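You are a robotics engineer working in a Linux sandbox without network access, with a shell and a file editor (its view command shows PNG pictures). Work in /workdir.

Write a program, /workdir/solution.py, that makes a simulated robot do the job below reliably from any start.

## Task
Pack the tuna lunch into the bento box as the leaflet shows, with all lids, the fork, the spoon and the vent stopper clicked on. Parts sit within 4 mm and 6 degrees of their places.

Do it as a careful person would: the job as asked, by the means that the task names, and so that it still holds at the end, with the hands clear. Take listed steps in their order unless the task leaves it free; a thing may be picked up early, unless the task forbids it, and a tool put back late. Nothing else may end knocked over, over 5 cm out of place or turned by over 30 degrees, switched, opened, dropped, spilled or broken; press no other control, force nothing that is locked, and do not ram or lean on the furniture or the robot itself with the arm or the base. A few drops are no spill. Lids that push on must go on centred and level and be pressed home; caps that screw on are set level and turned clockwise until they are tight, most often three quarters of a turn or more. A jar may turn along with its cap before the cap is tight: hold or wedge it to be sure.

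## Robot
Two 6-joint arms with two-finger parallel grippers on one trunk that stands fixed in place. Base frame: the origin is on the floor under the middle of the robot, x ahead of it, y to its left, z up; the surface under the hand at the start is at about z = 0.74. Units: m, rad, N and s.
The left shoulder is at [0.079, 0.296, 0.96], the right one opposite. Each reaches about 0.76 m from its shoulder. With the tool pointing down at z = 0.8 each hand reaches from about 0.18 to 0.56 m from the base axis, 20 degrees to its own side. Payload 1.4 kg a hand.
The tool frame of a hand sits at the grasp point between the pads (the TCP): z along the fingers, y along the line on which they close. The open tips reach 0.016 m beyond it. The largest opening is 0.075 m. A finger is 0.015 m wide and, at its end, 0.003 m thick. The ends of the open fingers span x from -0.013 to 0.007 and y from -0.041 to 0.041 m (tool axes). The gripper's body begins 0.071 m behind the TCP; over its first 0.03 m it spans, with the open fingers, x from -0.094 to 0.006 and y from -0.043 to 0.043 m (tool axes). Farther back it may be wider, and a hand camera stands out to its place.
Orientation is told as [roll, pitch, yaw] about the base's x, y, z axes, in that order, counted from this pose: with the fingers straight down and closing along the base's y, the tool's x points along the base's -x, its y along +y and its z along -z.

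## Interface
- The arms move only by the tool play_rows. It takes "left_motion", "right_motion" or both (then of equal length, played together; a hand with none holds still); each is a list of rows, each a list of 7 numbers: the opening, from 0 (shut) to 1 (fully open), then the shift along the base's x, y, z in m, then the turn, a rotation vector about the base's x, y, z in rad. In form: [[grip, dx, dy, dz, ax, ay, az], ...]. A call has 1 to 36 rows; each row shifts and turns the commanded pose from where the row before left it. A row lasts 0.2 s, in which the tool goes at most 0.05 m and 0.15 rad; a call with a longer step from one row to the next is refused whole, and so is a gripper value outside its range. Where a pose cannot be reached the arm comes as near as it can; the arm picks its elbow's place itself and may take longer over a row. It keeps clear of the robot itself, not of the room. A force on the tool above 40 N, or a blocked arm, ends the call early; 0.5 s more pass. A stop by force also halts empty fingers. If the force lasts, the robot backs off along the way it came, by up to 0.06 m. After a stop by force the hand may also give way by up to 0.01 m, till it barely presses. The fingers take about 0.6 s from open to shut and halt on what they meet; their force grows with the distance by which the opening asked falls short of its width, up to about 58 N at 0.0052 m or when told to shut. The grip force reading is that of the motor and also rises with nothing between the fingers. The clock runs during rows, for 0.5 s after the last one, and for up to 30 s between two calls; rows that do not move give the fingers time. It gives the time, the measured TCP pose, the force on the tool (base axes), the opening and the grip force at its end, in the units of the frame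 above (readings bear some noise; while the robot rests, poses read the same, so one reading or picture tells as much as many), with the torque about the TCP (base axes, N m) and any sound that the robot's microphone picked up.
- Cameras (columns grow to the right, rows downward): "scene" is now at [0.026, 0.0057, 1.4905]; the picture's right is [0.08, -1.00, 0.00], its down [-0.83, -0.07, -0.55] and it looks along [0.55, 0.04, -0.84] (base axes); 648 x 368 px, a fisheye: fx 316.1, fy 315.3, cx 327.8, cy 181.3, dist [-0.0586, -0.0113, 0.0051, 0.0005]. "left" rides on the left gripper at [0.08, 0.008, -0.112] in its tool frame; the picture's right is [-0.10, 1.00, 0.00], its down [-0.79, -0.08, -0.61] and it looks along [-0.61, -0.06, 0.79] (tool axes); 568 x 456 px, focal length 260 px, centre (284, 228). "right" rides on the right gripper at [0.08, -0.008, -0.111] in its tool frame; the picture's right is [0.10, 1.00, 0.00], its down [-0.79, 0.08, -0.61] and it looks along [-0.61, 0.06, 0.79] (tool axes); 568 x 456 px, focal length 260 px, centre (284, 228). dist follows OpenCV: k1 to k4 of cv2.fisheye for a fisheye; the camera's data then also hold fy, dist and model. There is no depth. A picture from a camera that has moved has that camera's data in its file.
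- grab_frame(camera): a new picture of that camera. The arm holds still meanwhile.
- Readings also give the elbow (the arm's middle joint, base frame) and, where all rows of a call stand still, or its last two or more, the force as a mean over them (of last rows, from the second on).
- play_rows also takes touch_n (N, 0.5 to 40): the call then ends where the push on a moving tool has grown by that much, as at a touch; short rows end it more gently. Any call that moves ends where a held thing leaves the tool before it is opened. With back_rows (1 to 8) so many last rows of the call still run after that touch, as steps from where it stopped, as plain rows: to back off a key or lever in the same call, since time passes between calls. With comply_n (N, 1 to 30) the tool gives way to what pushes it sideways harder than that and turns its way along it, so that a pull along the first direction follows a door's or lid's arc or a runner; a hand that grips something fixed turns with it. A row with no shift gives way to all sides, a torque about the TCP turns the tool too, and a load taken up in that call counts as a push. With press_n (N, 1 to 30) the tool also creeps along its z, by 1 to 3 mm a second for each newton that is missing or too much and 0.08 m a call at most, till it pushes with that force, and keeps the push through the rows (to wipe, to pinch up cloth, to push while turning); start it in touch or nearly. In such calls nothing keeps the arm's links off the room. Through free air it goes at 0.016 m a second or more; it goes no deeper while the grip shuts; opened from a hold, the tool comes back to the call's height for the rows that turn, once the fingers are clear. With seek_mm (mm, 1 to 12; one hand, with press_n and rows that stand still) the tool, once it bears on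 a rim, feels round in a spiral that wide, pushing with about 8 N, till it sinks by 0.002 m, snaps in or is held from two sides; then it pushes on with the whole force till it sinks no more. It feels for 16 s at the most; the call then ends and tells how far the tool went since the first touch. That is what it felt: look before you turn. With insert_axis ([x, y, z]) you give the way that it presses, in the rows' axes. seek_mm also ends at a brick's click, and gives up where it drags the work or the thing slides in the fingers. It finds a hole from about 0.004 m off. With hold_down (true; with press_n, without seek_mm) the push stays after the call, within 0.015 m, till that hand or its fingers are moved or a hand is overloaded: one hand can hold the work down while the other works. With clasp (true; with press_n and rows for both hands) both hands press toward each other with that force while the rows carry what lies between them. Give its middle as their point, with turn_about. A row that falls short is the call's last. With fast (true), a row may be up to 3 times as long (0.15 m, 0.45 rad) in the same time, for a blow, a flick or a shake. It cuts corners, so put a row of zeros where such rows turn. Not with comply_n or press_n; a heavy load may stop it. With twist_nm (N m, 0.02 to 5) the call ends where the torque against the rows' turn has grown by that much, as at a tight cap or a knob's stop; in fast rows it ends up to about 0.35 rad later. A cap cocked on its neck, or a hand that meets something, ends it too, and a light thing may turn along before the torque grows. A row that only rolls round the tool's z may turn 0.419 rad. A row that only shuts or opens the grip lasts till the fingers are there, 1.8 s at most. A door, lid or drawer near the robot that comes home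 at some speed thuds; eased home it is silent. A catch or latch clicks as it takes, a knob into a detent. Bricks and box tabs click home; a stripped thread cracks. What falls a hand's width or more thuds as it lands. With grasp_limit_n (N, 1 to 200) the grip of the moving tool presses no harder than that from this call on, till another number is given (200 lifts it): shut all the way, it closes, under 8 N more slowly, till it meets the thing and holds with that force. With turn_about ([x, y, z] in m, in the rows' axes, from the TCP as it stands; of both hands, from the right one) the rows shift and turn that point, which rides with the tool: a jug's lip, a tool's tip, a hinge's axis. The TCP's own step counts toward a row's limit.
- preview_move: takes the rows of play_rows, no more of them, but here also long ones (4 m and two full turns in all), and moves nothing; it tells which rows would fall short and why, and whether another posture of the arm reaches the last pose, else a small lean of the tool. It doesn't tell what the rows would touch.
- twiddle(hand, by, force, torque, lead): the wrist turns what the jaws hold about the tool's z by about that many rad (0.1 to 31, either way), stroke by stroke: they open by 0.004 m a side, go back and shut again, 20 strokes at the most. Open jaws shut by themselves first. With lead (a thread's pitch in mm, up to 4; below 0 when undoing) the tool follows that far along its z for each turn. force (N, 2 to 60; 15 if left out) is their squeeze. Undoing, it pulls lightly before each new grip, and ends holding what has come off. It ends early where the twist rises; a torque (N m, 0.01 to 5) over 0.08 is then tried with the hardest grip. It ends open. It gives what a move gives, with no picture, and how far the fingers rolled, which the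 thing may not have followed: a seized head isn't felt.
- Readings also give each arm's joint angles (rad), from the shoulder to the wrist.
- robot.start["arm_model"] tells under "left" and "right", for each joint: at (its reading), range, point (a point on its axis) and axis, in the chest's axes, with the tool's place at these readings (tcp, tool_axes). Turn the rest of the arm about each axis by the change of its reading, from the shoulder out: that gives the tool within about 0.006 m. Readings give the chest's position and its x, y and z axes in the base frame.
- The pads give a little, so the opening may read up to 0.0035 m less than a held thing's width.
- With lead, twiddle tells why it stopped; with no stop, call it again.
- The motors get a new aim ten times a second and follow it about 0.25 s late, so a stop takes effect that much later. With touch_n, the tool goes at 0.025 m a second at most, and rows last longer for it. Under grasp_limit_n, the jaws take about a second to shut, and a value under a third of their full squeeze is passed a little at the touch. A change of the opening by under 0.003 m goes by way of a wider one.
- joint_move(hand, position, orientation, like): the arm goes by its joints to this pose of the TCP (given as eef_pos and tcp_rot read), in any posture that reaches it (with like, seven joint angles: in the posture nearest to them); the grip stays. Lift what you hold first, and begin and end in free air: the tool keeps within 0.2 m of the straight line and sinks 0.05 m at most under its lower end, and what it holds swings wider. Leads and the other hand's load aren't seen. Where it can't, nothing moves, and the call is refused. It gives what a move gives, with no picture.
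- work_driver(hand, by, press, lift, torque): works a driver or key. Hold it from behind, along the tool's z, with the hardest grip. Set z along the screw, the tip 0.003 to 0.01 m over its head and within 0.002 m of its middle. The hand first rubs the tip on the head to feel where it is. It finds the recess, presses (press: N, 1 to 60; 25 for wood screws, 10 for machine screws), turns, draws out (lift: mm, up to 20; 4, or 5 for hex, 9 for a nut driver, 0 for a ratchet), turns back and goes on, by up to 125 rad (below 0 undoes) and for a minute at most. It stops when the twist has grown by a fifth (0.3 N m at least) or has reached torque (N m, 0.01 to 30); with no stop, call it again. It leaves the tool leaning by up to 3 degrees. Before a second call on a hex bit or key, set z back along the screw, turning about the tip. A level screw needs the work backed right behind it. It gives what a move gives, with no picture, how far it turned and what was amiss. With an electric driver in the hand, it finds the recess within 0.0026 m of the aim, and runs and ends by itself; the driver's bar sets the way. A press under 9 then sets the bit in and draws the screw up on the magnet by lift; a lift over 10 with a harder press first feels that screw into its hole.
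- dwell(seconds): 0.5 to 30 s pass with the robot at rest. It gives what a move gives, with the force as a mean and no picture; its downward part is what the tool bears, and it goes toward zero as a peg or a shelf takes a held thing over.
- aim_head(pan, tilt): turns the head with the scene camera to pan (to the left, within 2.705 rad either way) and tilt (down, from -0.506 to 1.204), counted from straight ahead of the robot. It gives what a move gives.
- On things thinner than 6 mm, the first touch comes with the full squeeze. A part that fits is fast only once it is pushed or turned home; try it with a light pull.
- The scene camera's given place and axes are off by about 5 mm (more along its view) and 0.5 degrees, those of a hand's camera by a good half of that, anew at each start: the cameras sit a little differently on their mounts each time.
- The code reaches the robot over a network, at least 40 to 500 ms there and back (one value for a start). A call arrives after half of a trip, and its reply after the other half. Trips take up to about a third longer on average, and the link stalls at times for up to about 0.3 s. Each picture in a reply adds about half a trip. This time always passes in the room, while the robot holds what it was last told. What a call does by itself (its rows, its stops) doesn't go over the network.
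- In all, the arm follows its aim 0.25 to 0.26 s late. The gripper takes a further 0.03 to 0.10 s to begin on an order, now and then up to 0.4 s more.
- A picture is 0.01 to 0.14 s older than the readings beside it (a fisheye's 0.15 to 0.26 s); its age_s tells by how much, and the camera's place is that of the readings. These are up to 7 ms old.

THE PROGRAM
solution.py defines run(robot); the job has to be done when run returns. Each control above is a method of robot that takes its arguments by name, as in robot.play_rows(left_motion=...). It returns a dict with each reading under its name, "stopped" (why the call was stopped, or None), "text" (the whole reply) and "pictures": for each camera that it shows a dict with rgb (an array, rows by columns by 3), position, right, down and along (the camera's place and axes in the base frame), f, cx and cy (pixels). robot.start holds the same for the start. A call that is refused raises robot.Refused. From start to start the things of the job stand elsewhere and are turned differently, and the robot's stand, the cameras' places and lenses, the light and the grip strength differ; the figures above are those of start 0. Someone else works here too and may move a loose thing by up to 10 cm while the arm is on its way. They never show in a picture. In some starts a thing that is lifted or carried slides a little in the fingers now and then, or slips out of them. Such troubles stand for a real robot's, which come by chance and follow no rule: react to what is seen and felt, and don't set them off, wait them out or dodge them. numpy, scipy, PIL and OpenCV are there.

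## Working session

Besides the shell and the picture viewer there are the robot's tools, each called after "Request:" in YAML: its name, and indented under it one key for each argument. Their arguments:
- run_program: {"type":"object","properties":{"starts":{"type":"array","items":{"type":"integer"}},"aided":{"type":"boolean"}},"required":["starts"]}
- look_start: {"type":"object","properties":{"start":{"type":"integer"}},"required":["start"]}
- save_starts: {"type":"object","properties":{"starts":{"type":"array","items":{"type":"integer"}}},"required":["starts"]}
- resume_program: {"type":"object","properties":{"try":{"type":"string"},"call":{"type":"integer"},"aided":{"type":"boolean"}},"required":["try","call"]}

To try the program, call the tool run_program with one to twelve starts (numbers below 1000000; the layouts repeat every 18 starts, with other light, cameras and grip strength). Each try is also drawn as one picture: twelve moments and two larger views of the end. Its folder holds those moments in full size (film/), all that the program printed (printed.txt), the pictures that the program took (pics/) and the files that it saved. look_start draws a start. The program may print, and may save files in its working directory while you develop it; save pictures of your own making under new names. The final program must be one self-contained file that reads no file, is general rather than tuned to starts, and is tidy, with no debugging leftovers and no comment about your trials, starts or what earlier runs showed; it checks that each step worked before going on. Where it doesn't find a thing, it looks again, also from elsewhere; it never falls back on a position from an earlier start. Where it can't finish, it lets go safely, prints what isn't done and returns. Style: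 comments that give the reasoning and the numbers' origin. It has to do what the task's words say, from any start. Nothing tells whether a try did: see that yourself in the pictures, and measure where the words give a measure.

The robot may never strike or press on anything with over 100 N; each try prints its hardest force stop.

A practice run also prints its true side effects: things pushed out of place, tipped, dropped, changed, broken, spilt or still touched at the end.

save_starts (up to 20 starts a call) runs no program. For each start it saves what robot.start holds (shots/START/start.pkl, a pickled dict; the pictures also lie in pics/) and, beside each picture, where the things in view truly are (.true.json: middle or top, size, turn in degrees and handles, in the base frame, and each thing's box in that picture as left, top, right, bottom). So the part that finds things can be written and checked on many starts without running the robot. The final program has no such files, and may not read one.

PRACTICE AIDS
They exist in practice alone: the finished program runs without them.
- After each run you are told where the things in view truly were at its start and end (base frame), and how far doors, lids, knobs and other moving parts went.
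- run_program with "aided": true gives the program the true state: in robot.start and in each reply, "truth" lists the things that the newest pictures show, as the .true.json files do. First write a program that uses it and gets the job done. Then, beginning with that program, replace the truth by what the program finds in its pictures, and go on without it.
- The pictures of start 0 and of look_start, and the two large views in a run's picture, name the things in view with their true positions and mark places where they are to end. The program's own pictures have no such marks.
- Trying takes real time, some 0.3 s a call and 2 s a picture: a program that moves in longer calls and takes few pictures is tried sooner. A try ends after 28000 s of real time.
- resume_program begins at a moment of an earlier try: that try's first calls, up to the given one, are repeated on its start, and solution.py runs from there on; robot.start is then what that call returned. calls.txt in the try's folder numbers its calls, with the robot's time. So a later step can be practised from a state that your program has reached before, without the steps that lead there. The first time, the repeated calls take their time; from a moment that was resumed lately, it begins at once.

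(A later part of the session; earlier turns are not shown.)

```bash
cd /workdir; cat src/a_geom.py src/b1_solid.py src/b2_parts.py src/c_kin.py
```

```text
import collections
import functools
import itertools

import cv2
import numpy as np
from scipy.spatial import ConvexHull
from scipy.spatial.transform import Rotation

cv2.setNumThreads(1)
MM = 0.001
DEG = np.pi / 180
UP = np.array([0.0, 0.0, 1.0])
TABLE = 0.74
FINGERS_DOWN = np.diag([-1.0, 1.0, -1.0])


# ---------------------------------------------------------------- poses (4 x 4 matrices)

def unit(v):
    return v / np.maximum(np.linalg.norm(v, axis=-1, keepdims=True), 1e-12)


def norm(v):
    return np.linalg.norm(v, axis=-1)


def turn(vector):
    return cv2.Rodrigues(np.asarray(vector, float))[0]


def turn_vector(R):
    return Rotation.from_matrix(R).as_rotvec()


def pose(R=np.eye(3), p=(0, 0, 0)):
    T = np.eye(4)
    T[:3, :3], T[:3, 3] = R, p
    return T


def flat(x=0.0, y=0.0, z=0.0, yaw=0.0):
    return pose(turn([0, 0, yaw]), (x, y, z))


def inv(T):
    return pose(T[:3, :3].T, -T[:3, :3].T @ T[:3, 3])


def apply(T, points):
    return np.asarray(points) @ T[:3, :3].T + T[:3, 3]


def shifted(T, by):
    return pose(T[:3, :3], T[:3, 3] + by)


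def twist(x, about=np.zeros(3)):
    """The motion that turns by x[3:] about a point and shifts by x[:3]."""
    R = turn(x[3:])
    return pose(R, x[:3] + about - R @ about)


def difference(A, B):
    """Shift and turn vector that lead from pose B to pose A."""
    return np.r_[A[:3, 3] - B[:3, 3], turn_vector(A[:3, :3] @ B[:3, :3].T)]


def moved(T, x):
    return pose(turn(x[3:]) @ T[:3, :3], T[:3, 3] + x[:3])


def yaw_of(T):
    return np.arctan2(T[1, 0], T[0, 0])


def tilt_of(T):
    return np.arccos(np.clip(T[2, 2], -1, 1))


def wrap(angle):
    return (angle + np.pi) % (2 * np.pi) - np.pi


def hand_pose(p, yaw=0.0, lean=0.0):
    """Fingers down, then pointing ahead by `lean` about their closing line, then turned by `yaw`."""
    return pose(turn([0, 0, yaw]) @ turn([0, -lean, 0]) @ FINGERS_DOWN, p)


def tool_reading(reply, hand):
    R = Rotation.from_euler("xyz", reply[hand + "_tcp_rot"]).as_matrix() @ FINGERS_DOWN
    return pose(R, reply[hand + "_eef_pos"])


# ---------------------------------------------------------------- shapes built of upright prisms

def oblong(a, b, radius=0.0, at=(0, 0)):
    """Outline with half sides a and b, anticlockwise."""
    if radius <= 0:
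        return np.array([[a, -b], [a, b], [-a, b], [-a, -b]], float) + at
    corners = []
    for k, (sx, sy) in enumerate(((1, 1), (-1, 1), (-1, -1), (1, -1))):
        t = (k + np.linspace(0, 1, 5)) * np.pi / 2
        corners.append(np.c_[sx * (a - radius) + radius * np.cos(t), sy * (b - radius) + radius * np.sin(t)])
    return np.vstack(corners) + at


def oval(a, b=None, at=(0, 0), sides=32):
    t = np.arange(sides) * 2 * np.pi / sides
    return np.c_[a * np.cos(t), (b or a) * np.sin(t)] / np.cos(np.pi / sides) ** 0.5 + at


def side_normals(outline):
    along = unit(np.roll(outline, -1, 0) - outline)
    return np.c_[along[:, 1], -along[:, 0], np.zeros(len(along))]


def ray_span(planes, starts, directions):
    """Distances at which rays enter and leave a convex body."""
    rate = directions @ planes[0].T
    t = (planes[1] - starts @ planes[0].T) / np.where(np.abs(rate) < 1e-9, 1e-9, rate)
    return np.where(rate <= -1e-9, t, -9).max(1), np.where(rate > -1e-9, t, 9).min(1)


# Kinds of edge: a sharp one, a line on a round side, the foot of an inner wall, a rim with food behind it.
RIM, FLANK, HOLLOW, BRIM = range(4)


class Solid:
    """A convex prism (given in mm), perhaps hollow from the top, with points along its edges."""

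    def __init__(self, colour, outline, bottom, top, bevel=0.0, inner=None, floor=0.0,
                 weight=1.0, filled=False, foot_bevel=None, axes=np.eye(3), step=3.0):
        self.colour = colour
        outline = np.array(outline, float)
        self.body = self._planes(outline, bottom, top, axes)
        self.cavity = None if inner is None else self._planes(inner, floor, top + 100, axes)
        self.corners = np.vstack([np.c_[outline, np.full(len(outline), z)] for z in (bottom, top)]) @ axes.T * MM
        self.filling = np.c_[inner, np.full(len(inner), top)] * MM if filled else None
        self.middle = self.corners.mean(0)
        self.radius = norm(self.corners - self.middle).max()
        rows = []

        def add(a, b, normal1, normal2, kind, rounding=bevel):
            length = norm(b - a)
            count = max(1, round(length / step))
            for share in (np.arange(count) + 0.5) / count:
                vectors = np.array([(a + (b - a) * share) * MM, (b - a) / length, normal1, normal2]) @ axes.T
                rows.append(np.r_[vectors.ravel(), kind, rounding * MM, weight * length / count / 3])

        for ring, sign, low in ((outline, 1, bottom), (inner, -1, floor)):
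            if ring is None or not weight:
                continue
            normals = side_normals(ring) * sign
            for i, (a, b) in enumerate(zip(ring, np.roll(ring, -1, 0))):
                add(np.r_[a, top], np.r_[b, top], normals[i], UP, BRIM if filled and sign < 0 else RIM)
                sharp = normals[i - 1] @ normals[i] < 0.7
                if sign > 0:
                    add(np.r_[a, low], np.r_[b, low], normals[i], -UP, RIM, bevel if foot_bevel is None else foot_bevel)
                    add(np.r_[a, low], np.r_[a, top], normals[i - 1], normals[i], RIM if sharp else FLANK)
                elif not filled:
                    add(np.r_[a, low], np.r_[b, low], normals[i], UP, HOLLOW)
        self.edges = np.array(rows).reshape(-1, 15)

    @staticmethod
    def _planes(outline, bottom, top, axes):
        normals = side_normals(outline)
        return np.vstack([normals, UP, -UP]) @ axes.T, np.r_[(normals[:, :2] * outline).sum(1), top, -bottom] * MM

    def depth(self, starts, directions, lengths):
        """Distance at which each ray first passes through material (inf if it doesn't)."""
        result = np.full(len(starts), np.inf)
        to_middle = self.middle - starts
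        nearest = np.clip((to_middle * directions).sum(1), 0, lengths)
        k = np.flatnonzero(((to_middle - directions * nearest[:, None]) ** 2).sum(1) < self.radius ** 2)
        if len(k):
            enter, leave = ray_span(self.body, starts[k], directions[k])
            enter, leave = np.maximum(enter, 0), np.minimum(leave, lengths[k])
            through = leave - enter
            if self.cavity is not None:
                a, b = ray_span(self.cavity, starts[k], directions[k])
                a, b = np.maximum(a, enter), np.minimum(b, leave)
                through -= np.maximum(b - a, 0)
                enter = np.where((b > a) & (a <= enter + 1e-6), b, enter)
            result[k] = np.where(through > 0.3 * MM, enter, np.inf)
        return result

    def distance(self, points):
        """About how far points lie outside the material (below zero: inside)."""
        outside = (points @ self.body[0].T - self.body[1]).max(1)
        if self.cavity is None:
            return outside
        return np.maximum(outside, (self.cavity[1] - points @ self.cavity[0].T).min(1))


class Shape:
    """A rigid thing made of solids. Its origin is the middle of the face that it stands on."""

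    def __init__(self, *solids, only_outline=False):
        self.solids, self.only_outline = solids, only_outline
        self.edges = np.vstack([s.edges for s in solids])
        self.colours = np.concatenate([np.full(len(s.edges), s.colour) for s in solids])
        self.corners = np.vstack([s.corners for s in solids])
        self.low, self.high = self.corners.min(0), self.corners.max(0)
        self.middle = (self.low + self.high) / 2
        self.radius = norm(self.corners - self.middle).max()

    def distance(self, points):
        return np.min([s.distance(points) for s in self.solids], axis=0)


def cast(things, starts, directions, lengths):
    """First hit of rays on a list of (shape, pose): its distance, its colour and which thing it is."""
    best, colour, which = np.full(len(starts), np.inf), np.full(len(starts), -1), np.full(len(starts), -1)
    for i, (shape, T) in enumerate(things):
        to_middle = apply(T, shape.middle) - starts
        nearest = np.clip((to_middle * directions).sum(1), 0, lengths)
        k = np.flatnonzero(((to_middle - directions * nearest[:, None]) ** 2).sum(1) < shape.radius ** 2)
        if not len(k):
            continue
        local = (starts[k] - T[:3, 3]) @ T[:3, :3], directions[k] @ T[:3, :3], lengths[k]
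        for solid in shape.solids:
            depth = solid.depth(*local)
            nearer = depth < best[k]
            best[k[nearer]], colour[k[nearer]], which[k[nearer]] = depth[nearer], solid.colour, i
    return best, colour, which


# ---------------------------------------------------------------- the parts (mm, measured from close-up pictures)

TEAL, BLUE, PURPLE, RED, ORANGE, YELLOW, GREEN, LIME, RUST, WHITE, DARK, WOOD, BAMBOO = range(13)


def box_shape():
    solids = [Solid(TEAL, oblong(128, 88, 6), 0, 62, 1.2, oblong(125, 85, 3), 3)]
    solids += [Solid(TEAL, oval(24, at=(x, -49)), 3, 13, 0, oval(21.5, at=(x, -49)), 3) for x in (-78, 0, 78)]
    for s in (-1, 1):
        solids += [Solid(TEAL, oblong(1.2, 15, at=(78 + s * 27.7, 37)), 3, 13),
                   Solid(TEAL, oblong(15, 1.2, at=(78, 37 + s * 27.7)), 3, 13),
                   Solid(TEAL, oblong(1.2, 10, at=(-48 + s * 52.7, 37)), 3, 25.5),
                   Solid(TEAL, oblong(1.5, 3, at=(30 + s * 3.5, 82)), 3, 49)]
        for t in (-1, 1):
            solids += [Solid(TEAL, oblong(4, 1.2, at=(-48 + s * 40, 37 + t * 29.7)), 3, 25.5),
                       Solid(TEAL, oblong(3, 1.5, at=(s * 122, -12 + t * 3.5)), 3, 49)]
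    return Shape(*solids)


def lid_shape():
    solids = [Solid(WHITE, oblong(130.8, 90.8, 6), 0, 11), Solid(TEAL, oblong(44.7, 6.8, 3.9), 11, 35, 3.4),
              Solid(DARK, oval(4.3, at=(100, 0), sides=16), 10.8, 11.1, weight=2)]
    for x, y in itertools.product((-54, 12), (-55, 55)):
        solids.append(Solid(WHITE, oblong(3.8, 6.7, at=(x, y)), 11, 15.5, step=2))
        solids += [Solid(WHITE, oblong(3.8, 1.1, at=(x, y + side)), 11, 22.5, step=2) for side in (-7.8, 7.8)]
    return Shape(*solids)


def cutlery_shape(*head):
    return Shape(Solid(LIME, oblong(42.4, 6, at=(-22.3, 0)), 0, 8, 1.5), *head, only_outline=True)


def anticlockwise(outline):
    outline = np.array(outline, float)
    return outline if cv2.contourArea(np.float32(outline), True) > 0 else outline[::-1]


def finger_shape(gap):
    """The two fingers in the tool frame at an opening in mm, as the hand's camera sees them."""
    along_x, along_y = np.array([[0, 0, 1.0], [1, 0, 0], [0, 1, 0]]), np.array([[1.0, 0, 0], [0, 0, -1], [0, 1, 0]])
    solids = []
    for s in (-1, 1):
        for (z0, thick0), (z1, thick1) in itertools.pairwise(((16, 3.1), (0, 5.6), (-20, 10.9), (-45, 22), (-70, 22))):
            face = np.array([(0, z0), (thick0, z0), (thick1, z1), (0, z1)]) * [s, 1] + [s * gap / 2, 0]
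            solids.append(Solid(DARK, anticlockwise(face), 4.3 if z0 >= 0 else -45, 5.3, axes=along_x,
                                weight=z0 >= 0, step=1.2))
        solids.append(Solid(DARK, anticlockwise([(4.8, 16), (-6, 16), (-32, -20), (4.8, -20)]),
                            *sorted((-s * gap / 2, -s * (gap / 2 + 1))), axes=along_y, step=1.5))
    return Shape(*solids, only_outline=True)



SHAPES = {
    "box": box_shape(),
    "long divider": Shape(Solid(WHITE, oblong(123.6, 1.5), 0, 51.7, 0.3),
                          *[Solid(WHITE, oblong(1.4, 3, at=(30 + s * 3.5, 4.5)), 0, 45.5) for s in (-1, 1)]),
    "short divider": Shape(Solid(WHITE, oblong(46.6, 1.5), 0, 51.7, 0.3)),
    "ice pack": Shape(Solid(BLUE, oblong(50, 27, 3.6), 0, 15.7, 1.8)),
    "tub": Shape(Solid(WHITE, oblong(50, 27, 5), 0, 31.5, 0, oblong(48.4, 25.4, 3.4), 26, filled=True)),
    "tub lid": Shape(Solid(RED, oblong(52.4, 29.4, 5.6), 0, 9.7)),
    "crackers": Shape(Solid(ORANGE, oblong(25, 25), 0, 43.8, 1)),
    "lid": lid_shape(),
    "spoon": cutlery_shape(Solid(LIME, oval(23.4, 15, at=(41.4, 0)), 6.4, 6.7)),
    "fork": cutlery_shape(Solid(LIME, [(20, -5.8), (32, -11), (40, -11), (40, 11), (32, 11), (20, 5.8)], 5.1, 5.5),
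                          *[Solid(LIME, oblong(12.2, 1.55, at=(52.2, y)), 5.1, 5.5) for y in (-9.4, -3.1, 3.1, 9.4)]),
    "stopper": Shape(Solid(RUST, oval(7.8), 5, 16.5, 0.3, step=1.5), Solid(RUST, oval(4, sides=16), 0, 5, step=1.5)),
}
POTS = {"mayonnaise pot": YELLOW, "celery pot": GREEN, "onion pot": PURPLE}
for pot, pot_colour in POTS.items():
    SHAPES[pot] = Shape(Solid(pot_colour, oval(19.7), 0, 39.5, 0, oval(18.6), 34, filled=True, foot_bevel=0.7))
    SHAPES[pot + " lid"] = Shape(Solid(pot_colour, oval(22.75), 0, 9.8))

# Where each part goes, in the leaflet's order: on which part and at what pose (mm); how many equal
# ways round it fits; how high above its seat it first meets its guides; whether it clicks.
Seat = collections.namedtuple("Seat", "base pose turns entry clicks")
ROUND = 24  # round things are tried every 15 degrees


def seat(base, x, y, z, turns, entry, clicks=False, yaw=0.0):
    return Seat(base, flat(x * MM, y * MM, z * MM, yaw), turns, entry * MM, clicks)


SEATS = {"long divider": seat("box", 0, -12, 3, 1, 46),
         "short divider": seat("box", 30, 37.3, 3, 2, 46, yaw=np.pi / 2),
         "ice pack": seat("box", -48, 37, 3, 2, 22.5),
         "tub": seat("box", -48, 37, 19, 2, 6.5),
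         "tub lid": seat("tub", 0, 0, 24, 2, 8, True),
         **{pot: seat("box", x, -49, 3, ROUND, 10) for pot, x in zip(POTS, (-78, 0, 78))},
         **{pot + " lid": seat(pot, 0, 0, 32, ROUND, 8, True) for pot in POTS},
         "crackers": seat("box", 78, 37, 3, 4, 10),
         "lid": seat("box", 0, 0, 54, 1, 8, True),
         "spoon": seat("lid", 0, 55, 15, 1, 7.5, True),
         "fork": seat("lid", 0, -55, 15, 1, 7.5, True),
         "stopper": seat("lid", 100, 0, 6, ROUND, 5, True)}
DIVIDERS = ("long divider", "short divider")


def turns_of(name):
    return SEATS[name].turns if name in SEATS else 1


def stance(name, pitch=0.0, roll=0.0):
    """A part tipped over by these angles, with its middle over the origin and its lowest point at zero."""
    R = turn([0, pitch, 0]) @ turn([roll, 0, 0])
    middle = R @ (SHAPES[name].middle * [0, 0, 1])
    return pose(R, (-middle[0], -middle[1], -(SHAPES[name].corners @ R[2]).min()))


def stances(name):
    """The ways in which a part may be found lying; the proper one comes first."""
    if name in POTS:
        return [stance(name), stance(name, np.pi / 2)]
    if name == "stopper":
        return [stance(name), stance(name, np.pi / 2), stance(name, np.pi)]
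    return [stance(name)]

# ---------------------------------------------------------------- arm kinematics

class Kinematics:
    """Closed-form model of one arm, with its lengths and ranges taken from robot.start.

    Angles: azimuth, then shoulder, elbow and wrist pitch in that vertical plane, the wrist's
    swing out of the plane, and the roll about the tool's z.
    """

    def __init__(self, start, hand):
        model = start["arm_model"][hand]
        used = [0, 1, 3, 4, 5, 6]  # the third entry is a stand-in without any range
        points = np.array(model["point"])[used] + start["chest position"]
        axes, at = np.array(model["axis"])[used], np.array(model["at"])[used]
        tool = np.array(model["tool_axes"])
        wrist = points[5] + axes[5] * ((points[4] - points[5]) @ axes[5])
        self.foot = np.r_[points[0, :2], points[1, 2]]
        self.offset = norm(points[1] - self.foot)
        self.upper, self.fore, self.link = norm(np.diff([*points[1:4], wrist], axis=0))
        self.tcp = tool @ (np.array(model["tcp"]) + start["chest position"] - wrist)
        forearm = points[3] - points[2]
        crank = np.arctan2(norm(forearm[:2]), forearm[2]) - at[1] - at[2]
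        zero = np.array([0, 0, crank, -crank, -np.pi / 2, 0])
        self.low, self.high = np.array(model["range"])[used].T + zero
        self.low[0], self.high[0] = -2.0, 2.0  # nothing of the job lies behind the robot

    def chain(self, q):
        """Tool pose, and axis and a point of each joint."""
        out, side = np.array([np.cos(q[0]), np.sin(q[0]), 0]), np.array([-np.sin(q[0]), np.cos(q[0]), 0])
        links = [np.sin(a) * out + np.cos(a) * UP for a in np.cumsum(q[1:4])]
        points = np.cumsum([self.foot, self.offset * out, self.upper * links[0],
                            self.fore * links[1], self.link * links[2], np.zeros(3)], axis=0)
        across = np.cross(side, links[2])
        z = np.cos(q[4]) * links[2] + np.sin(q[4]) * side
        x = np.cos(q[5]) * across + np.sin(q[5]) * np.cross(z, across)
        R = np.array([x, np.cross(z, x), z]).T
        return pose(R, points[5] + R @ self.tcp), np.array([UP, side, side, side, -across, z]), points

    def angles(self, T, offsets=0.0):
        """Joint angles (less offsets) for tool poses (..., 4, 4), and how far inside all limits they are."""
        x, z = T[..., :3, 0], T[..., :3, 2]
        wrist = T[..., :3, 3] - T[..., :3, :3] @ self.tcp - self.foot
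        azimuth = np.arctan2(wrist[..., 1], wrist[..., 0])
        c, s = np.cos(azimuth), np.sin(azimuth)
        side = np.stack([-s, c, 0 * c], -1)
        pitch = np.arctan2(c * z[..., 0] + s * z[..., 1], z[..., 2]) % (2 * np.pi)
        across = np.stack([c * np.cos(pitch), s * np.cos(pitch), -np.sin(pitch)], -1)
        roll = np.arctan2((x * np.cross(z, across)).sum(-1), (x * across).sum(-1))
        out = norm(wrist[..., :2]) - self.offset - self.link * np.sin(pitch)
        up = wrist[..., 2] - self.link * np.cos(pitch)
        bend = (out ** 2 + up ** 2 - self.upper ** 2 - self.fore ** 2) / (2 * self.upper * self.fore)
        elbow = np.arccos(np.clip(bend, -1, 1))
        shoulder = np.arctan2(out, up) - np.arctan2(self.fore * np.sin(elbow), self.upper + self.fore * np.cos(elbow))
        swing = np.arcsin(np.clip((z * side).sum(-1), -1, 1))
        q = np.stack([azimuth, shoulder, elbow, pitch - shoulder - elbow, swing, roll], -1) - offsets
        room = np.minimum(q - self.low, self.high - q)
        # An almost straight elbow bends a lot for very little reach, so its room is counted by reach.
        room[..., 2] = np.minimum(room[..., 2], 3 * (np.cos(max(self.low[2], 0)) - bend))
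        return q, room.min(-1)
```

```bash
cd /workdir; cat src/e_belief.py src/f_grasp.py; cat devtail.py build.py
```

```text
# ---------------------------------------------------------------- one Kalman filter for arms, cameras and parts

HANDS = ("left", "right")


def spread(shift, angle):
    return np.diag(np.r_[np.broadcast_to(shift, 3), np.broadcast_to(angle, 3)] ** 2)


class Belief:
    """Where everything truly is, and how sure that is.

    The readings are off by up to 6 degrees and 15 mm, almost wholly through errors that stay the
    same within a start: joint offsets, the arm's foot, the camera's mount, sag, and play in two
    joints. These are estimated along with the parts, so every picture of a part also calibrates
    the arm that took it. A part's pose is kept relative to what carries it.
    """

    def __init__(self, start):
        self.x, self.P = np.zeros(0), np.zeros((0, 0))
        self.slots, self.parent, self.nominal, self.shape = {}, {}, {}, {}
        self.kinematics = {hand: Kinematics(start, hand) for hand in HANDS}
        self.q, self.way, self.mount, self.q_seen = {}, {}, {}, {}
        self.head = np.eye(4)
        for hand in HANDS:
            reading = tool_reading(start, hand)
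            self.q[hand] = self.q_seen[hand] = self.kinematics[hand].angles(reading)[0]
            self.way[hand] = np.zeros(6)
            self.mount[hand] = inv(reading) @ View(start["pictures"][hand]).given
            self._add((hand, "joints"), np.diag(np.array([0.5, 1, 1, 3, 2, 3]) * DEG) ** 2)
            self._add((hand, "foot"), spread(3 * MM, 0.5 * DEG))
            self._add((hand, "mount"), spread(2.5 * MM, 0.25 * DEG))
            self._add((hand, "sag"), np.diag([0.02, 0.02, 0.05]) ** 2)
            self._add((hand, "rest"), self.REST)
        self._add("scene", spread([0.005, 0.005, 0.008], 0.5 * DEG))

    REST = spread(0.6 * MM, 0.15 * DEG)  # what the error model leaves over; it changes with posture
    PLAY = np.array([0.11, 0.01, 0, 0.01, 0.035, 0.01]) * DEG  # how far each link trails its motor
    SAG = np.array([-0.025, -0.01, -0.05])  # rad per m of lever, at shoulder, elbow and wrist

    def _add(self, key, covariance):
        if key not in self.slots:
            self.slots[key] = slice(len(self.x), len(self.x) + len(covariance))
            self.x, self.P = np.pad(self.x, (0, len(covariance))), np.pad(self.P, (0, len(covariance)))
        k = self.slots[key]
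        self.x[k], self.P[k], self.P[:, k] = 0, 0, 0
        self.P[k, k] = covariance

    def _get(self, key):
        return self.x[self.slots[key]]

    def note_reading(self, hand, reading):
        q = self.kinematics[hand].angles(reading)[0]
        change = q - self.q[hand]
        change[np.abs(change) < 0.08 * DEG] = 0
        self.way[hand] = np.clip(self.way[hand] + change / (0.12 * DEG), -1, 1)
        self.q[hand] = q

    def note_posture(self, hand):
        """Let the unmodelled error drift by how far the arm has gone since its last picture."""
        kept = np.exp(-norm((self.q[hand] - self.q_seen[hand]) * [1, 1, 1, 0.7, 0.7, 0.5]) / 0.8 - 0.03)
        k = self.slots[hand, "rest"]
        self.x[k] *= kept
        self.P[k] *= kept
        self.P[:, k] *= kept
        self.P[k, k] += (1 - kept ** 2) * self.REST
        self.q_seen[hand] = self.q[hand]

    def tool(self, hand, q=None):
        """The true tool pose at the present (or other) joint readings."""
        arm = self.kinematics[hand]
        q = self.q[hand] if q is None else q
        T, axes, points = arm.chain(q)
        levers = np.cross(axes[1:4], apply(T, [-0.03, 0, -0.13]) - points[1:4])[:, 2]
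        true = q + self._get((hand, "joints")) - self.PLAY * self.way[hand]
        true[1:4] += levers * (self.SAG + self._get((hand, "sag")))
        return moved(twist(self._get((hand, "foot")), arm.foot) @ arm.chain(true)[0], self._get((hand, "rest")))

    def reading_for(self, hand, T):
        """The pose that the readings have to show for the tool to be truly at T."""
        reading = T
        for _ in range(4):
            reading = moved(reading, difference(T, self.tool(hand, self.kinematics[hand].angles(reading)[0])))
        return reading

    def reach(self, hand, tools):
        """Joint readings for many true tool poses, and their room to the limits; good to about a degree."""
        arm = self.kinematics[hand]
        return arm.angles(inv(twist(self._get((hand, "foot")), arm.foot)) @ tools, self._get((hand, "joints")))

    def pose(self, name):
        """Pose of a part, of a hand, or of a camera such as ("left", "camera")."""
        if name is None:
            return np.eye(4)
        if name in HANDS:
            return self.tool(name)
        if name == ("scene", "camera"):
            return self.head @ twist(self._get("scene"))
        if isinstance(name, tuple):
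            return self.tool(name[0]) @ self.mount[name[0]] @ twist(self._get((name[0], "mount")))
        return self.pose(self.parent[name]) @ self.nominal[name] @ twist(self._get(name), self.shape[name].middle)

    def _keys(self, name):
        if name is None:
            return []
        if name in HANDS:
            return [(name, part) for part in ("joints", "foot", "sag", "rest")]
        if isinstance(name, tuple):
            return ["scene"] if name[0] == "scene" else self._keys(name[0]) + [(name[0], "mount")]
        return self._keys(self.parent[name]) + [name]

    def relative(self, frame, name):
        """Pose of a part in a frame, and its Jacobian (shift of the part's middle, turn) by the state."""
        middle = flat(*self.shape[name].middle) if name in self.shape else np.eye(4)
        T = inv(self.pose(frame)) @ self.pose(name)
        J = np.zeros((6, len(self.x)))
        for key in set(self._keys(frame)) ^ set(self._keys(name)):  # what both share cancels out
            for i in range(self.slots[key].start, self.slots[key].stop):
                self.x[i] += 1e-6
                other = inv(self.pose(frame)) @ self.pose(name)
                self.x[i] -= 1e-6
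                change = (other[:3, :3] - T[:3, :3]) @ T[:3, :3].T
                J[:, i] = np.r_[((other - T) @ middle)[:3, 3], change[2, 1], change[0, 2], change[1, 0]] / 1e-6
        return T, J

    def covariance(self, frame, name):
        T, J = self.relative(frame, name)
        return T, J @ self.P @ J.T + spread(1e-5, 1e-4)

    def observe(self, frame, name, measured, information):
        """Take in a measured pose of a part in a frame. Large corrections are linearised twice."""
        middle = flat(*self.shape[name].middle) if name in self.shape else np.eye(4)
        before = self.x.copy()
        for _ in range(3):
            T, J = self.relative(frame, name)
            miss = difference(measured @ middle, T @ middle) + J @ (self.x - before)
            gain = self.P @ J.T @ np.linalg.solve(np.eye(6) + information @ J @ self.P @ J.T, information)
            step, self.x = before + gain @ miss - self.x, before + gain @ miss
            if np.abs(step).max() < 0.02:
                break
        self.P -= gain @ J @ self.P
        self.P = (self.P + self.P.T) / 2

    def put(self, name, shape, T, covariance, parent=None):
        """Start a part afresh at T in its parent's frame. The covariance is in the part's own axes."""
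        self.shape[name], self.parent[name], self.nominal[name] = shape, parent, T
        self._add(name, covariance)

    def attach(self, name, parent):
        """From now on the part goes with another parent; what is known about it stays."""
        T, J = self.relative(parent, name)
        A = np.eye(len(self.x))
        A[self.slots[name]] = np.kron(np.eye(2), T[:3, :3].T) @ J
        self.P = A @ self.P @ A.T
        self.x[self.slots[name]] = 0
        self.parent[name], self.nominal[name] = parent, T

    def forget(self, name):
        self.parent.pop(name, None)

    def loosen(self, name, covariance):
        self.P[self.slots[name], self.slots[name]] += covariance



# ---------------------------------------------------------------- the gripper's bulk, and the ways to hold each part

WIDEST = 75 * MM
# A finger, in mm of the tool frame: z, how far it flares toward -x there, and its thickness.
FINGER = ((16, -6, 3.1), (0, -18, 5.6), (-20, -36, 10.9), (-35, -62, 17), (-42, -94, 20), (-60, -94, 20))
# Body, motor, camera bracket and camera as ranges of x, y and z.
BULK = (((-94, 6), (-43, 43), (-101, -57)), ((-74, -14), (-30, 30), (-200, -101)),
        ((-14, 70), (-16, 16), (-135, -105)), ((64, 92), (-21, 21), (-130, -96)))


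class Gripper:
    """Convex pieces that enclose the gripper at an opening given in mm."""

    def __init__(self, gap):
        pieces = [[(x, side * (gap / 2 + y), z) for z, flare, thick in pair for x in (5.3, flare) for y in (0, thick)]
                  for side in (-1, 1) for pair in itertools.pairwise(FINGER)]
        pieces = np.array(pieces + [list(itertools.product(*ranges)) for ranges in BULK]) * MM
        self.planes = np.float32([np.unique(np.round(ConvexHull(p).equations, 6), axis=0)[:6] for p in pieces])
        self.corners = np.unique(pieces.reshape(-1, 3), axis=0)
        self.hull = self.corners[ConvexHull(self.corners).vertices]
        shares = np.linspace(0, 1, 5)[:, None]
        self.points = np.unique(np.vstack([p[i] + shares * (p[i ^ bit] - p[i]) for p in pieces
                                           for i in range(8) for bit in (1, 2, 4)]).round(5), axis=0)

    def distance(self, points):
        """About how far points, given in the tool frame, lie from the gripper."""
        planes = self.planes.reshape(-1, 4)
        outside = np.float32(points) @ planes[:, :3].T + planes[:, 3]
        return outside.reshape(*outside.shape[:-1], len(self.planes), 6).max(-1).min(-1)

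    def clearance(self, tool, things):
        """The least distance to any of these (shape, pose), counted up to 20 mm."""
        least, middle = 0.02, apply(tool, [0, 0, -0.07])
        for shape, T in things:
            if norm(apply(T, shape.middle) - middle) < shape.radius + 0.16:
                points = apply(inv(tool) @ T, shape.edges[:, :3])
                points = points[(points[:, 2] < 0.03) & (np.abs(points[:, 1]) < 0.075) & (np.abs(points[:, 0]) < 0.11)]
                least = min(least, self.distance(points).min(initial=1))
                points = apply(inv(T) @ tool, self.points)
                points = points[((points > shape.low - 0.01) & (points < shape.high + 0.01)).all(1)]
                least = min(least, shape.distance(points).min() if len(points) else 1)
        return least


@functools.lru_cache(maxsize=64)
def _gripper(gap):
    return Gripper(gap)


def gripper(gap):
    return _gripper(round(min(gap, WIDEST) / MM))


def robot_clearance(points):
    """Distance from the robot's platform (its front at x = 0.167, its top at z = 0.89) and the arms' feet."""
    x, y, z = np.moveaxis(points, -1, 0)
    platform = np.maximum(np.maximum(x - 0.167, z - 0.893), np.abs(y) - 0.41)
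    return np.minimum(platform, np.maximum(np.hypot(x - 0.079, np.abs(y) - 0.296) - 0.05, z - 1.0))


# For each part: its width between the fingers; places along it to take it by; heights of the
# fingertips above its bottom, the firmest first (all in mm); and the squeeze in N.
Hold = collections.namedtuple("Hold", "width places tips force")
HOLDS = {"long divider": Hold(3, (0, -35, 55, -70, 85, -105, 110), (28, 37), 50),
         "short divider": Hold(3, (0, -20, 20, -36, 36), (28, 38), 50),
         "ice pack": Hold(54, (0, -12, 12), (4, 7.5), 30),
         "tub": Hold(54, (0, -12, 12), (12, 19), 25),
         "tub lid": Hold(58.8, (0, -12, 12), (2, 3.5), 40),
         **{pot: Hold(39.4, (0,), (19, 25), 25) for pot in POTS},
         **{pot + " lid": Hold(45.5, (0,), (2, 3.5), 40) for pot in POTS},
         "crackers": Hold(50, (0,), (22, 30), 20),
         "lid": Hold(13.6, (0, -15, 15), (15, 22), 50),
         "spoon": Hold(12, (-21, -12, -30), (0, 1.5), 45),
         "fork": Hold(12, (-21, -12, -30), (0, 1.5), 45),
         "stopper": Hold(15.6, (0,), (7, 9), 35)}
PAD = np.array([0, 0, 12 * MM])  # the middle of the fingertips' pads


def grasps(name):
    """Tool poses in the part's frame, closing along its y, and what speaks against each of them.

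    Of grasps that the part's symmetry turns into each other only one is listed.
    """
    hold, poses, costs = HOLDS[name], [], []
    fingers = gripper(hold.width * MM + 2 * MM)
    tips = fingers.corners[fingers.corners[:, 2] >= 0]
    leans = range(-30, 91, 15) if name in DIVIDERS else range(-30, 71, 10)
    for yaw in (0, np.pi) if turns_of(name) == 1 or name in DIVIDERS else (0,):
        for place, (k, tip), lean in itertools.product(hold.places, enumerate(hold.tips), leans):
            T = hand_pose((place * MM, 0, 0), yaw, lean * DEG) @ flat(*-PAD)
            T = shifted(T, UP * (tip * MM - apply(T, tips)[:, 2].min()))
            if fingers.clearance(T, [(SHAPES[name], np.eye(4))]) > 0.2 * MM:
                poses.append(T)
                costs.append(0.3 * k + abs(place - hold.places[0]) / (150 if name in DIVIDERS else 50)
                             + 0.6 * (lean * DEG) ** 2 + 0.1 * abs(lean * DEG))
    if len(stances(name)) > 1:
        # To be stood up again, a thing that has fallen over is taken across its axis from any side.
        for lean, back in itertools.product([*range(-180, -30, 10), *range(80, 180, 10)], (0, 2.5 * MM)):
            poses.append(hand_pose((0, 0, (hold.tips[0] + 3.5) * MM), 0, lean * DEG) @ flat(*-PAD - UP * back))
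            costs.append(0.8 + 100 * back)
    return np.array(poses), np.array(costs)


@functools.lru_cache(maxsize=2)
def shared_holds(name):
    """For each two grasps of a divider, 0 if both hands fit on it at once and infinity if not."""
    poses, hand = grasps(name)[0], gripper(20 * MM)
    points = hand.points[hand.points[:, 1] >= 0]  # both hands are symmetric about the plate
    gaps = np.array([hand.distance(points @ (inv(T) @ poses)[:, :3, :3].transpose(0, 2, 1)
                                   + (inv(T) @ poses)[:, None, :3, 3]).min(1) for T in poses])
    gaps = np.minimum(gaps, gaps.T)
    return np.float32(np.where(gaps > 0.015, np.clip(1 - gaps / 0.05, 0, 1), np.inf))


# ================= development only =================
import pickle,time,os,traceback
_T=open('trace.txt','w');_L=open('log.pkl','wb');_S=dict(calls=0,t0=time.time(),time=0,truth={},pic=0)
np.set_printoptions(linewidth=250,suppress=True,precision=1)
def _f(a):
    if isinstance(a,np.ndarray) and a.shape==(4,4): return '<%s %s>'%(a[:3,3]*1000,np.degrees(Rotation.from_matrix(a[:3,:3]).as_euler('xyz')))
    if isinstance(a,(float,np.floating)): return '%.3f'%a
    if isinstance(a,np.ndarray) and a.shape==(3,) and 0.7<a[2]<1.2 and abs(a[0])<1: return str(np.round(a*1000).astype(int))
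    if isinstance(a,(list,tuple)): return '('+' '.join(map(_f,a))+')'
    return str(a)
def trace(*a): print('%d'%_S['calls'],*map(_f,a),file=_T,flush=True)
def trace_reply(arm,r):
    x=[l for l in r['text'].split('\n') if l and not l.startswith(('left_','right_','chest','head','time','left joints allow','right joints allow','truth'))]
    if x: trace('reply',arm.hand,' / '.join(x)[:150].replace('the force on the tool changed by as much as was asked; the commanded pose now lies on the row\'s line, as far along as the tool got','touch'))
def trace_look(eyes,view,hand,wanted,seen):
    B=eyes.belief;C=inv(B.pose((hand,'camera')))
    pickle.dump(('look',dict(call=_S['calls'],pic=_S['pic'],hand=hand,wanted=wanted,seen=seen,tint=eyes.tints[hand],gap=eyes.arms[hand].gap,tool=C@B.pose(hand),camera=inv(C),W={n:C@B.pose(n) for n in B.parent}),{}),_L);_L.flush()
    trace('look',hand,'pic',_S['pic'],wanted,'MISSING' if set(wanted)-seen else '')
_BK=('x','P','slots','parent','nominal','q','way','mount','q_seen','head');_AK=('command','bias','way','gap','opening','held','held_gap','parked','clicks')
def trace_checkpoint(job,name):
    trace('=====',name,'sim %.0f real %.0f cpu %.0f'%(_S['time'],time.time()-_S['t0'],time.process_time()))
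    e=job.eyes;pickle.dump(dict(B={k:getattr(job.belief,k) for k in _BK},A={h:{k:getattr(a,k) for k in _AK} for h,a in job.arms.items()},E=(e.tints,e.sure,dict(e.wrong),np.packbits(e.ground.board),np.packbits(e.ground.bare)),done=job.done,calls=_S['calls'],start=_S['start'],pic=_S['pic']),open('ck_%d.pkl'%_S['calls'],'wb'))
class _Rec:
    def __init__(s,r): s.r=r;s.start=r.start;s.Refused=r.Refused
    def __getattr__(s,n):
        f=getattr(s.r,n)
        def g(**k):
            r=f(**k);_S['calls']+=1;_S['time']=r.get('time_s',_S['time']);_S['pic']+=n=='grab_frame';pickle.dump((n,k,r),_L);return r
        return g
def run(robot):
    robot=_Rec(robot)
    if RESUME:
        c=pickle.load(open(RESUME,'rb'));robot.start=c['start'];_S.update(calls=c['calls'],pic=c['pic'])
    _S['start']=robot.start;pickle.dump(('start',{},robot.start),_L);job=Job(robot)
    if RESUME:
        B=job.belief;B.__dict__.update(c['B']);B.shape.update({n:SHAPES[n] for n in B.nominal})
        for h,a in c['A'].items(): job.arms[h].__dict__.update(a)
        e=job.eyes;e.tints,e.sure,w,b,b2=c['E'];e.wrong.update(w);e.ground.board,e.ground.bare=[np.unpackbits(x)[:250*560].reshape(250,560)>0 for x in(b,b2)];job.done=c['done']
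    if STOP:
        for n in list(SEATS)[list(SEATS).index(STOP)+1:]: job.done.append(n)
    try: job.run()
    except Exception: trace(traceback.format_exc());print(traceback.format_exc()[-600:])
    trace('END','sim %.0f real %.0f cpu %.0f'%(_S['time'],time.time()-_S['t0'],time.process_time()));_L.flush()
"""build.py [dev [resume=path] [stop=name]] | final"""
import sys,glob,re
src=''.join(open(f).read() for f in sorted(glob.glob('/workdir/src/[a-y]*.py')))
o=dict(a.split('=',1) for a in sys.argv[2:])
if sys.argv[1]=='dev': src+='\nRESUME=%r;STOP=%r\n'%(o.get('resume') and '/workdir/'+o['resume'],o.get('stop'))+open('/workdir/devtail.py').read()
else: src=open('/workdir/src/z_head.txt').read()+re.sub(r'(?m)^ *trace\w*\(.*\n','',src)
compile(src,'solution.py','exec');open('/workdir/solution.py','w').write(src)
```

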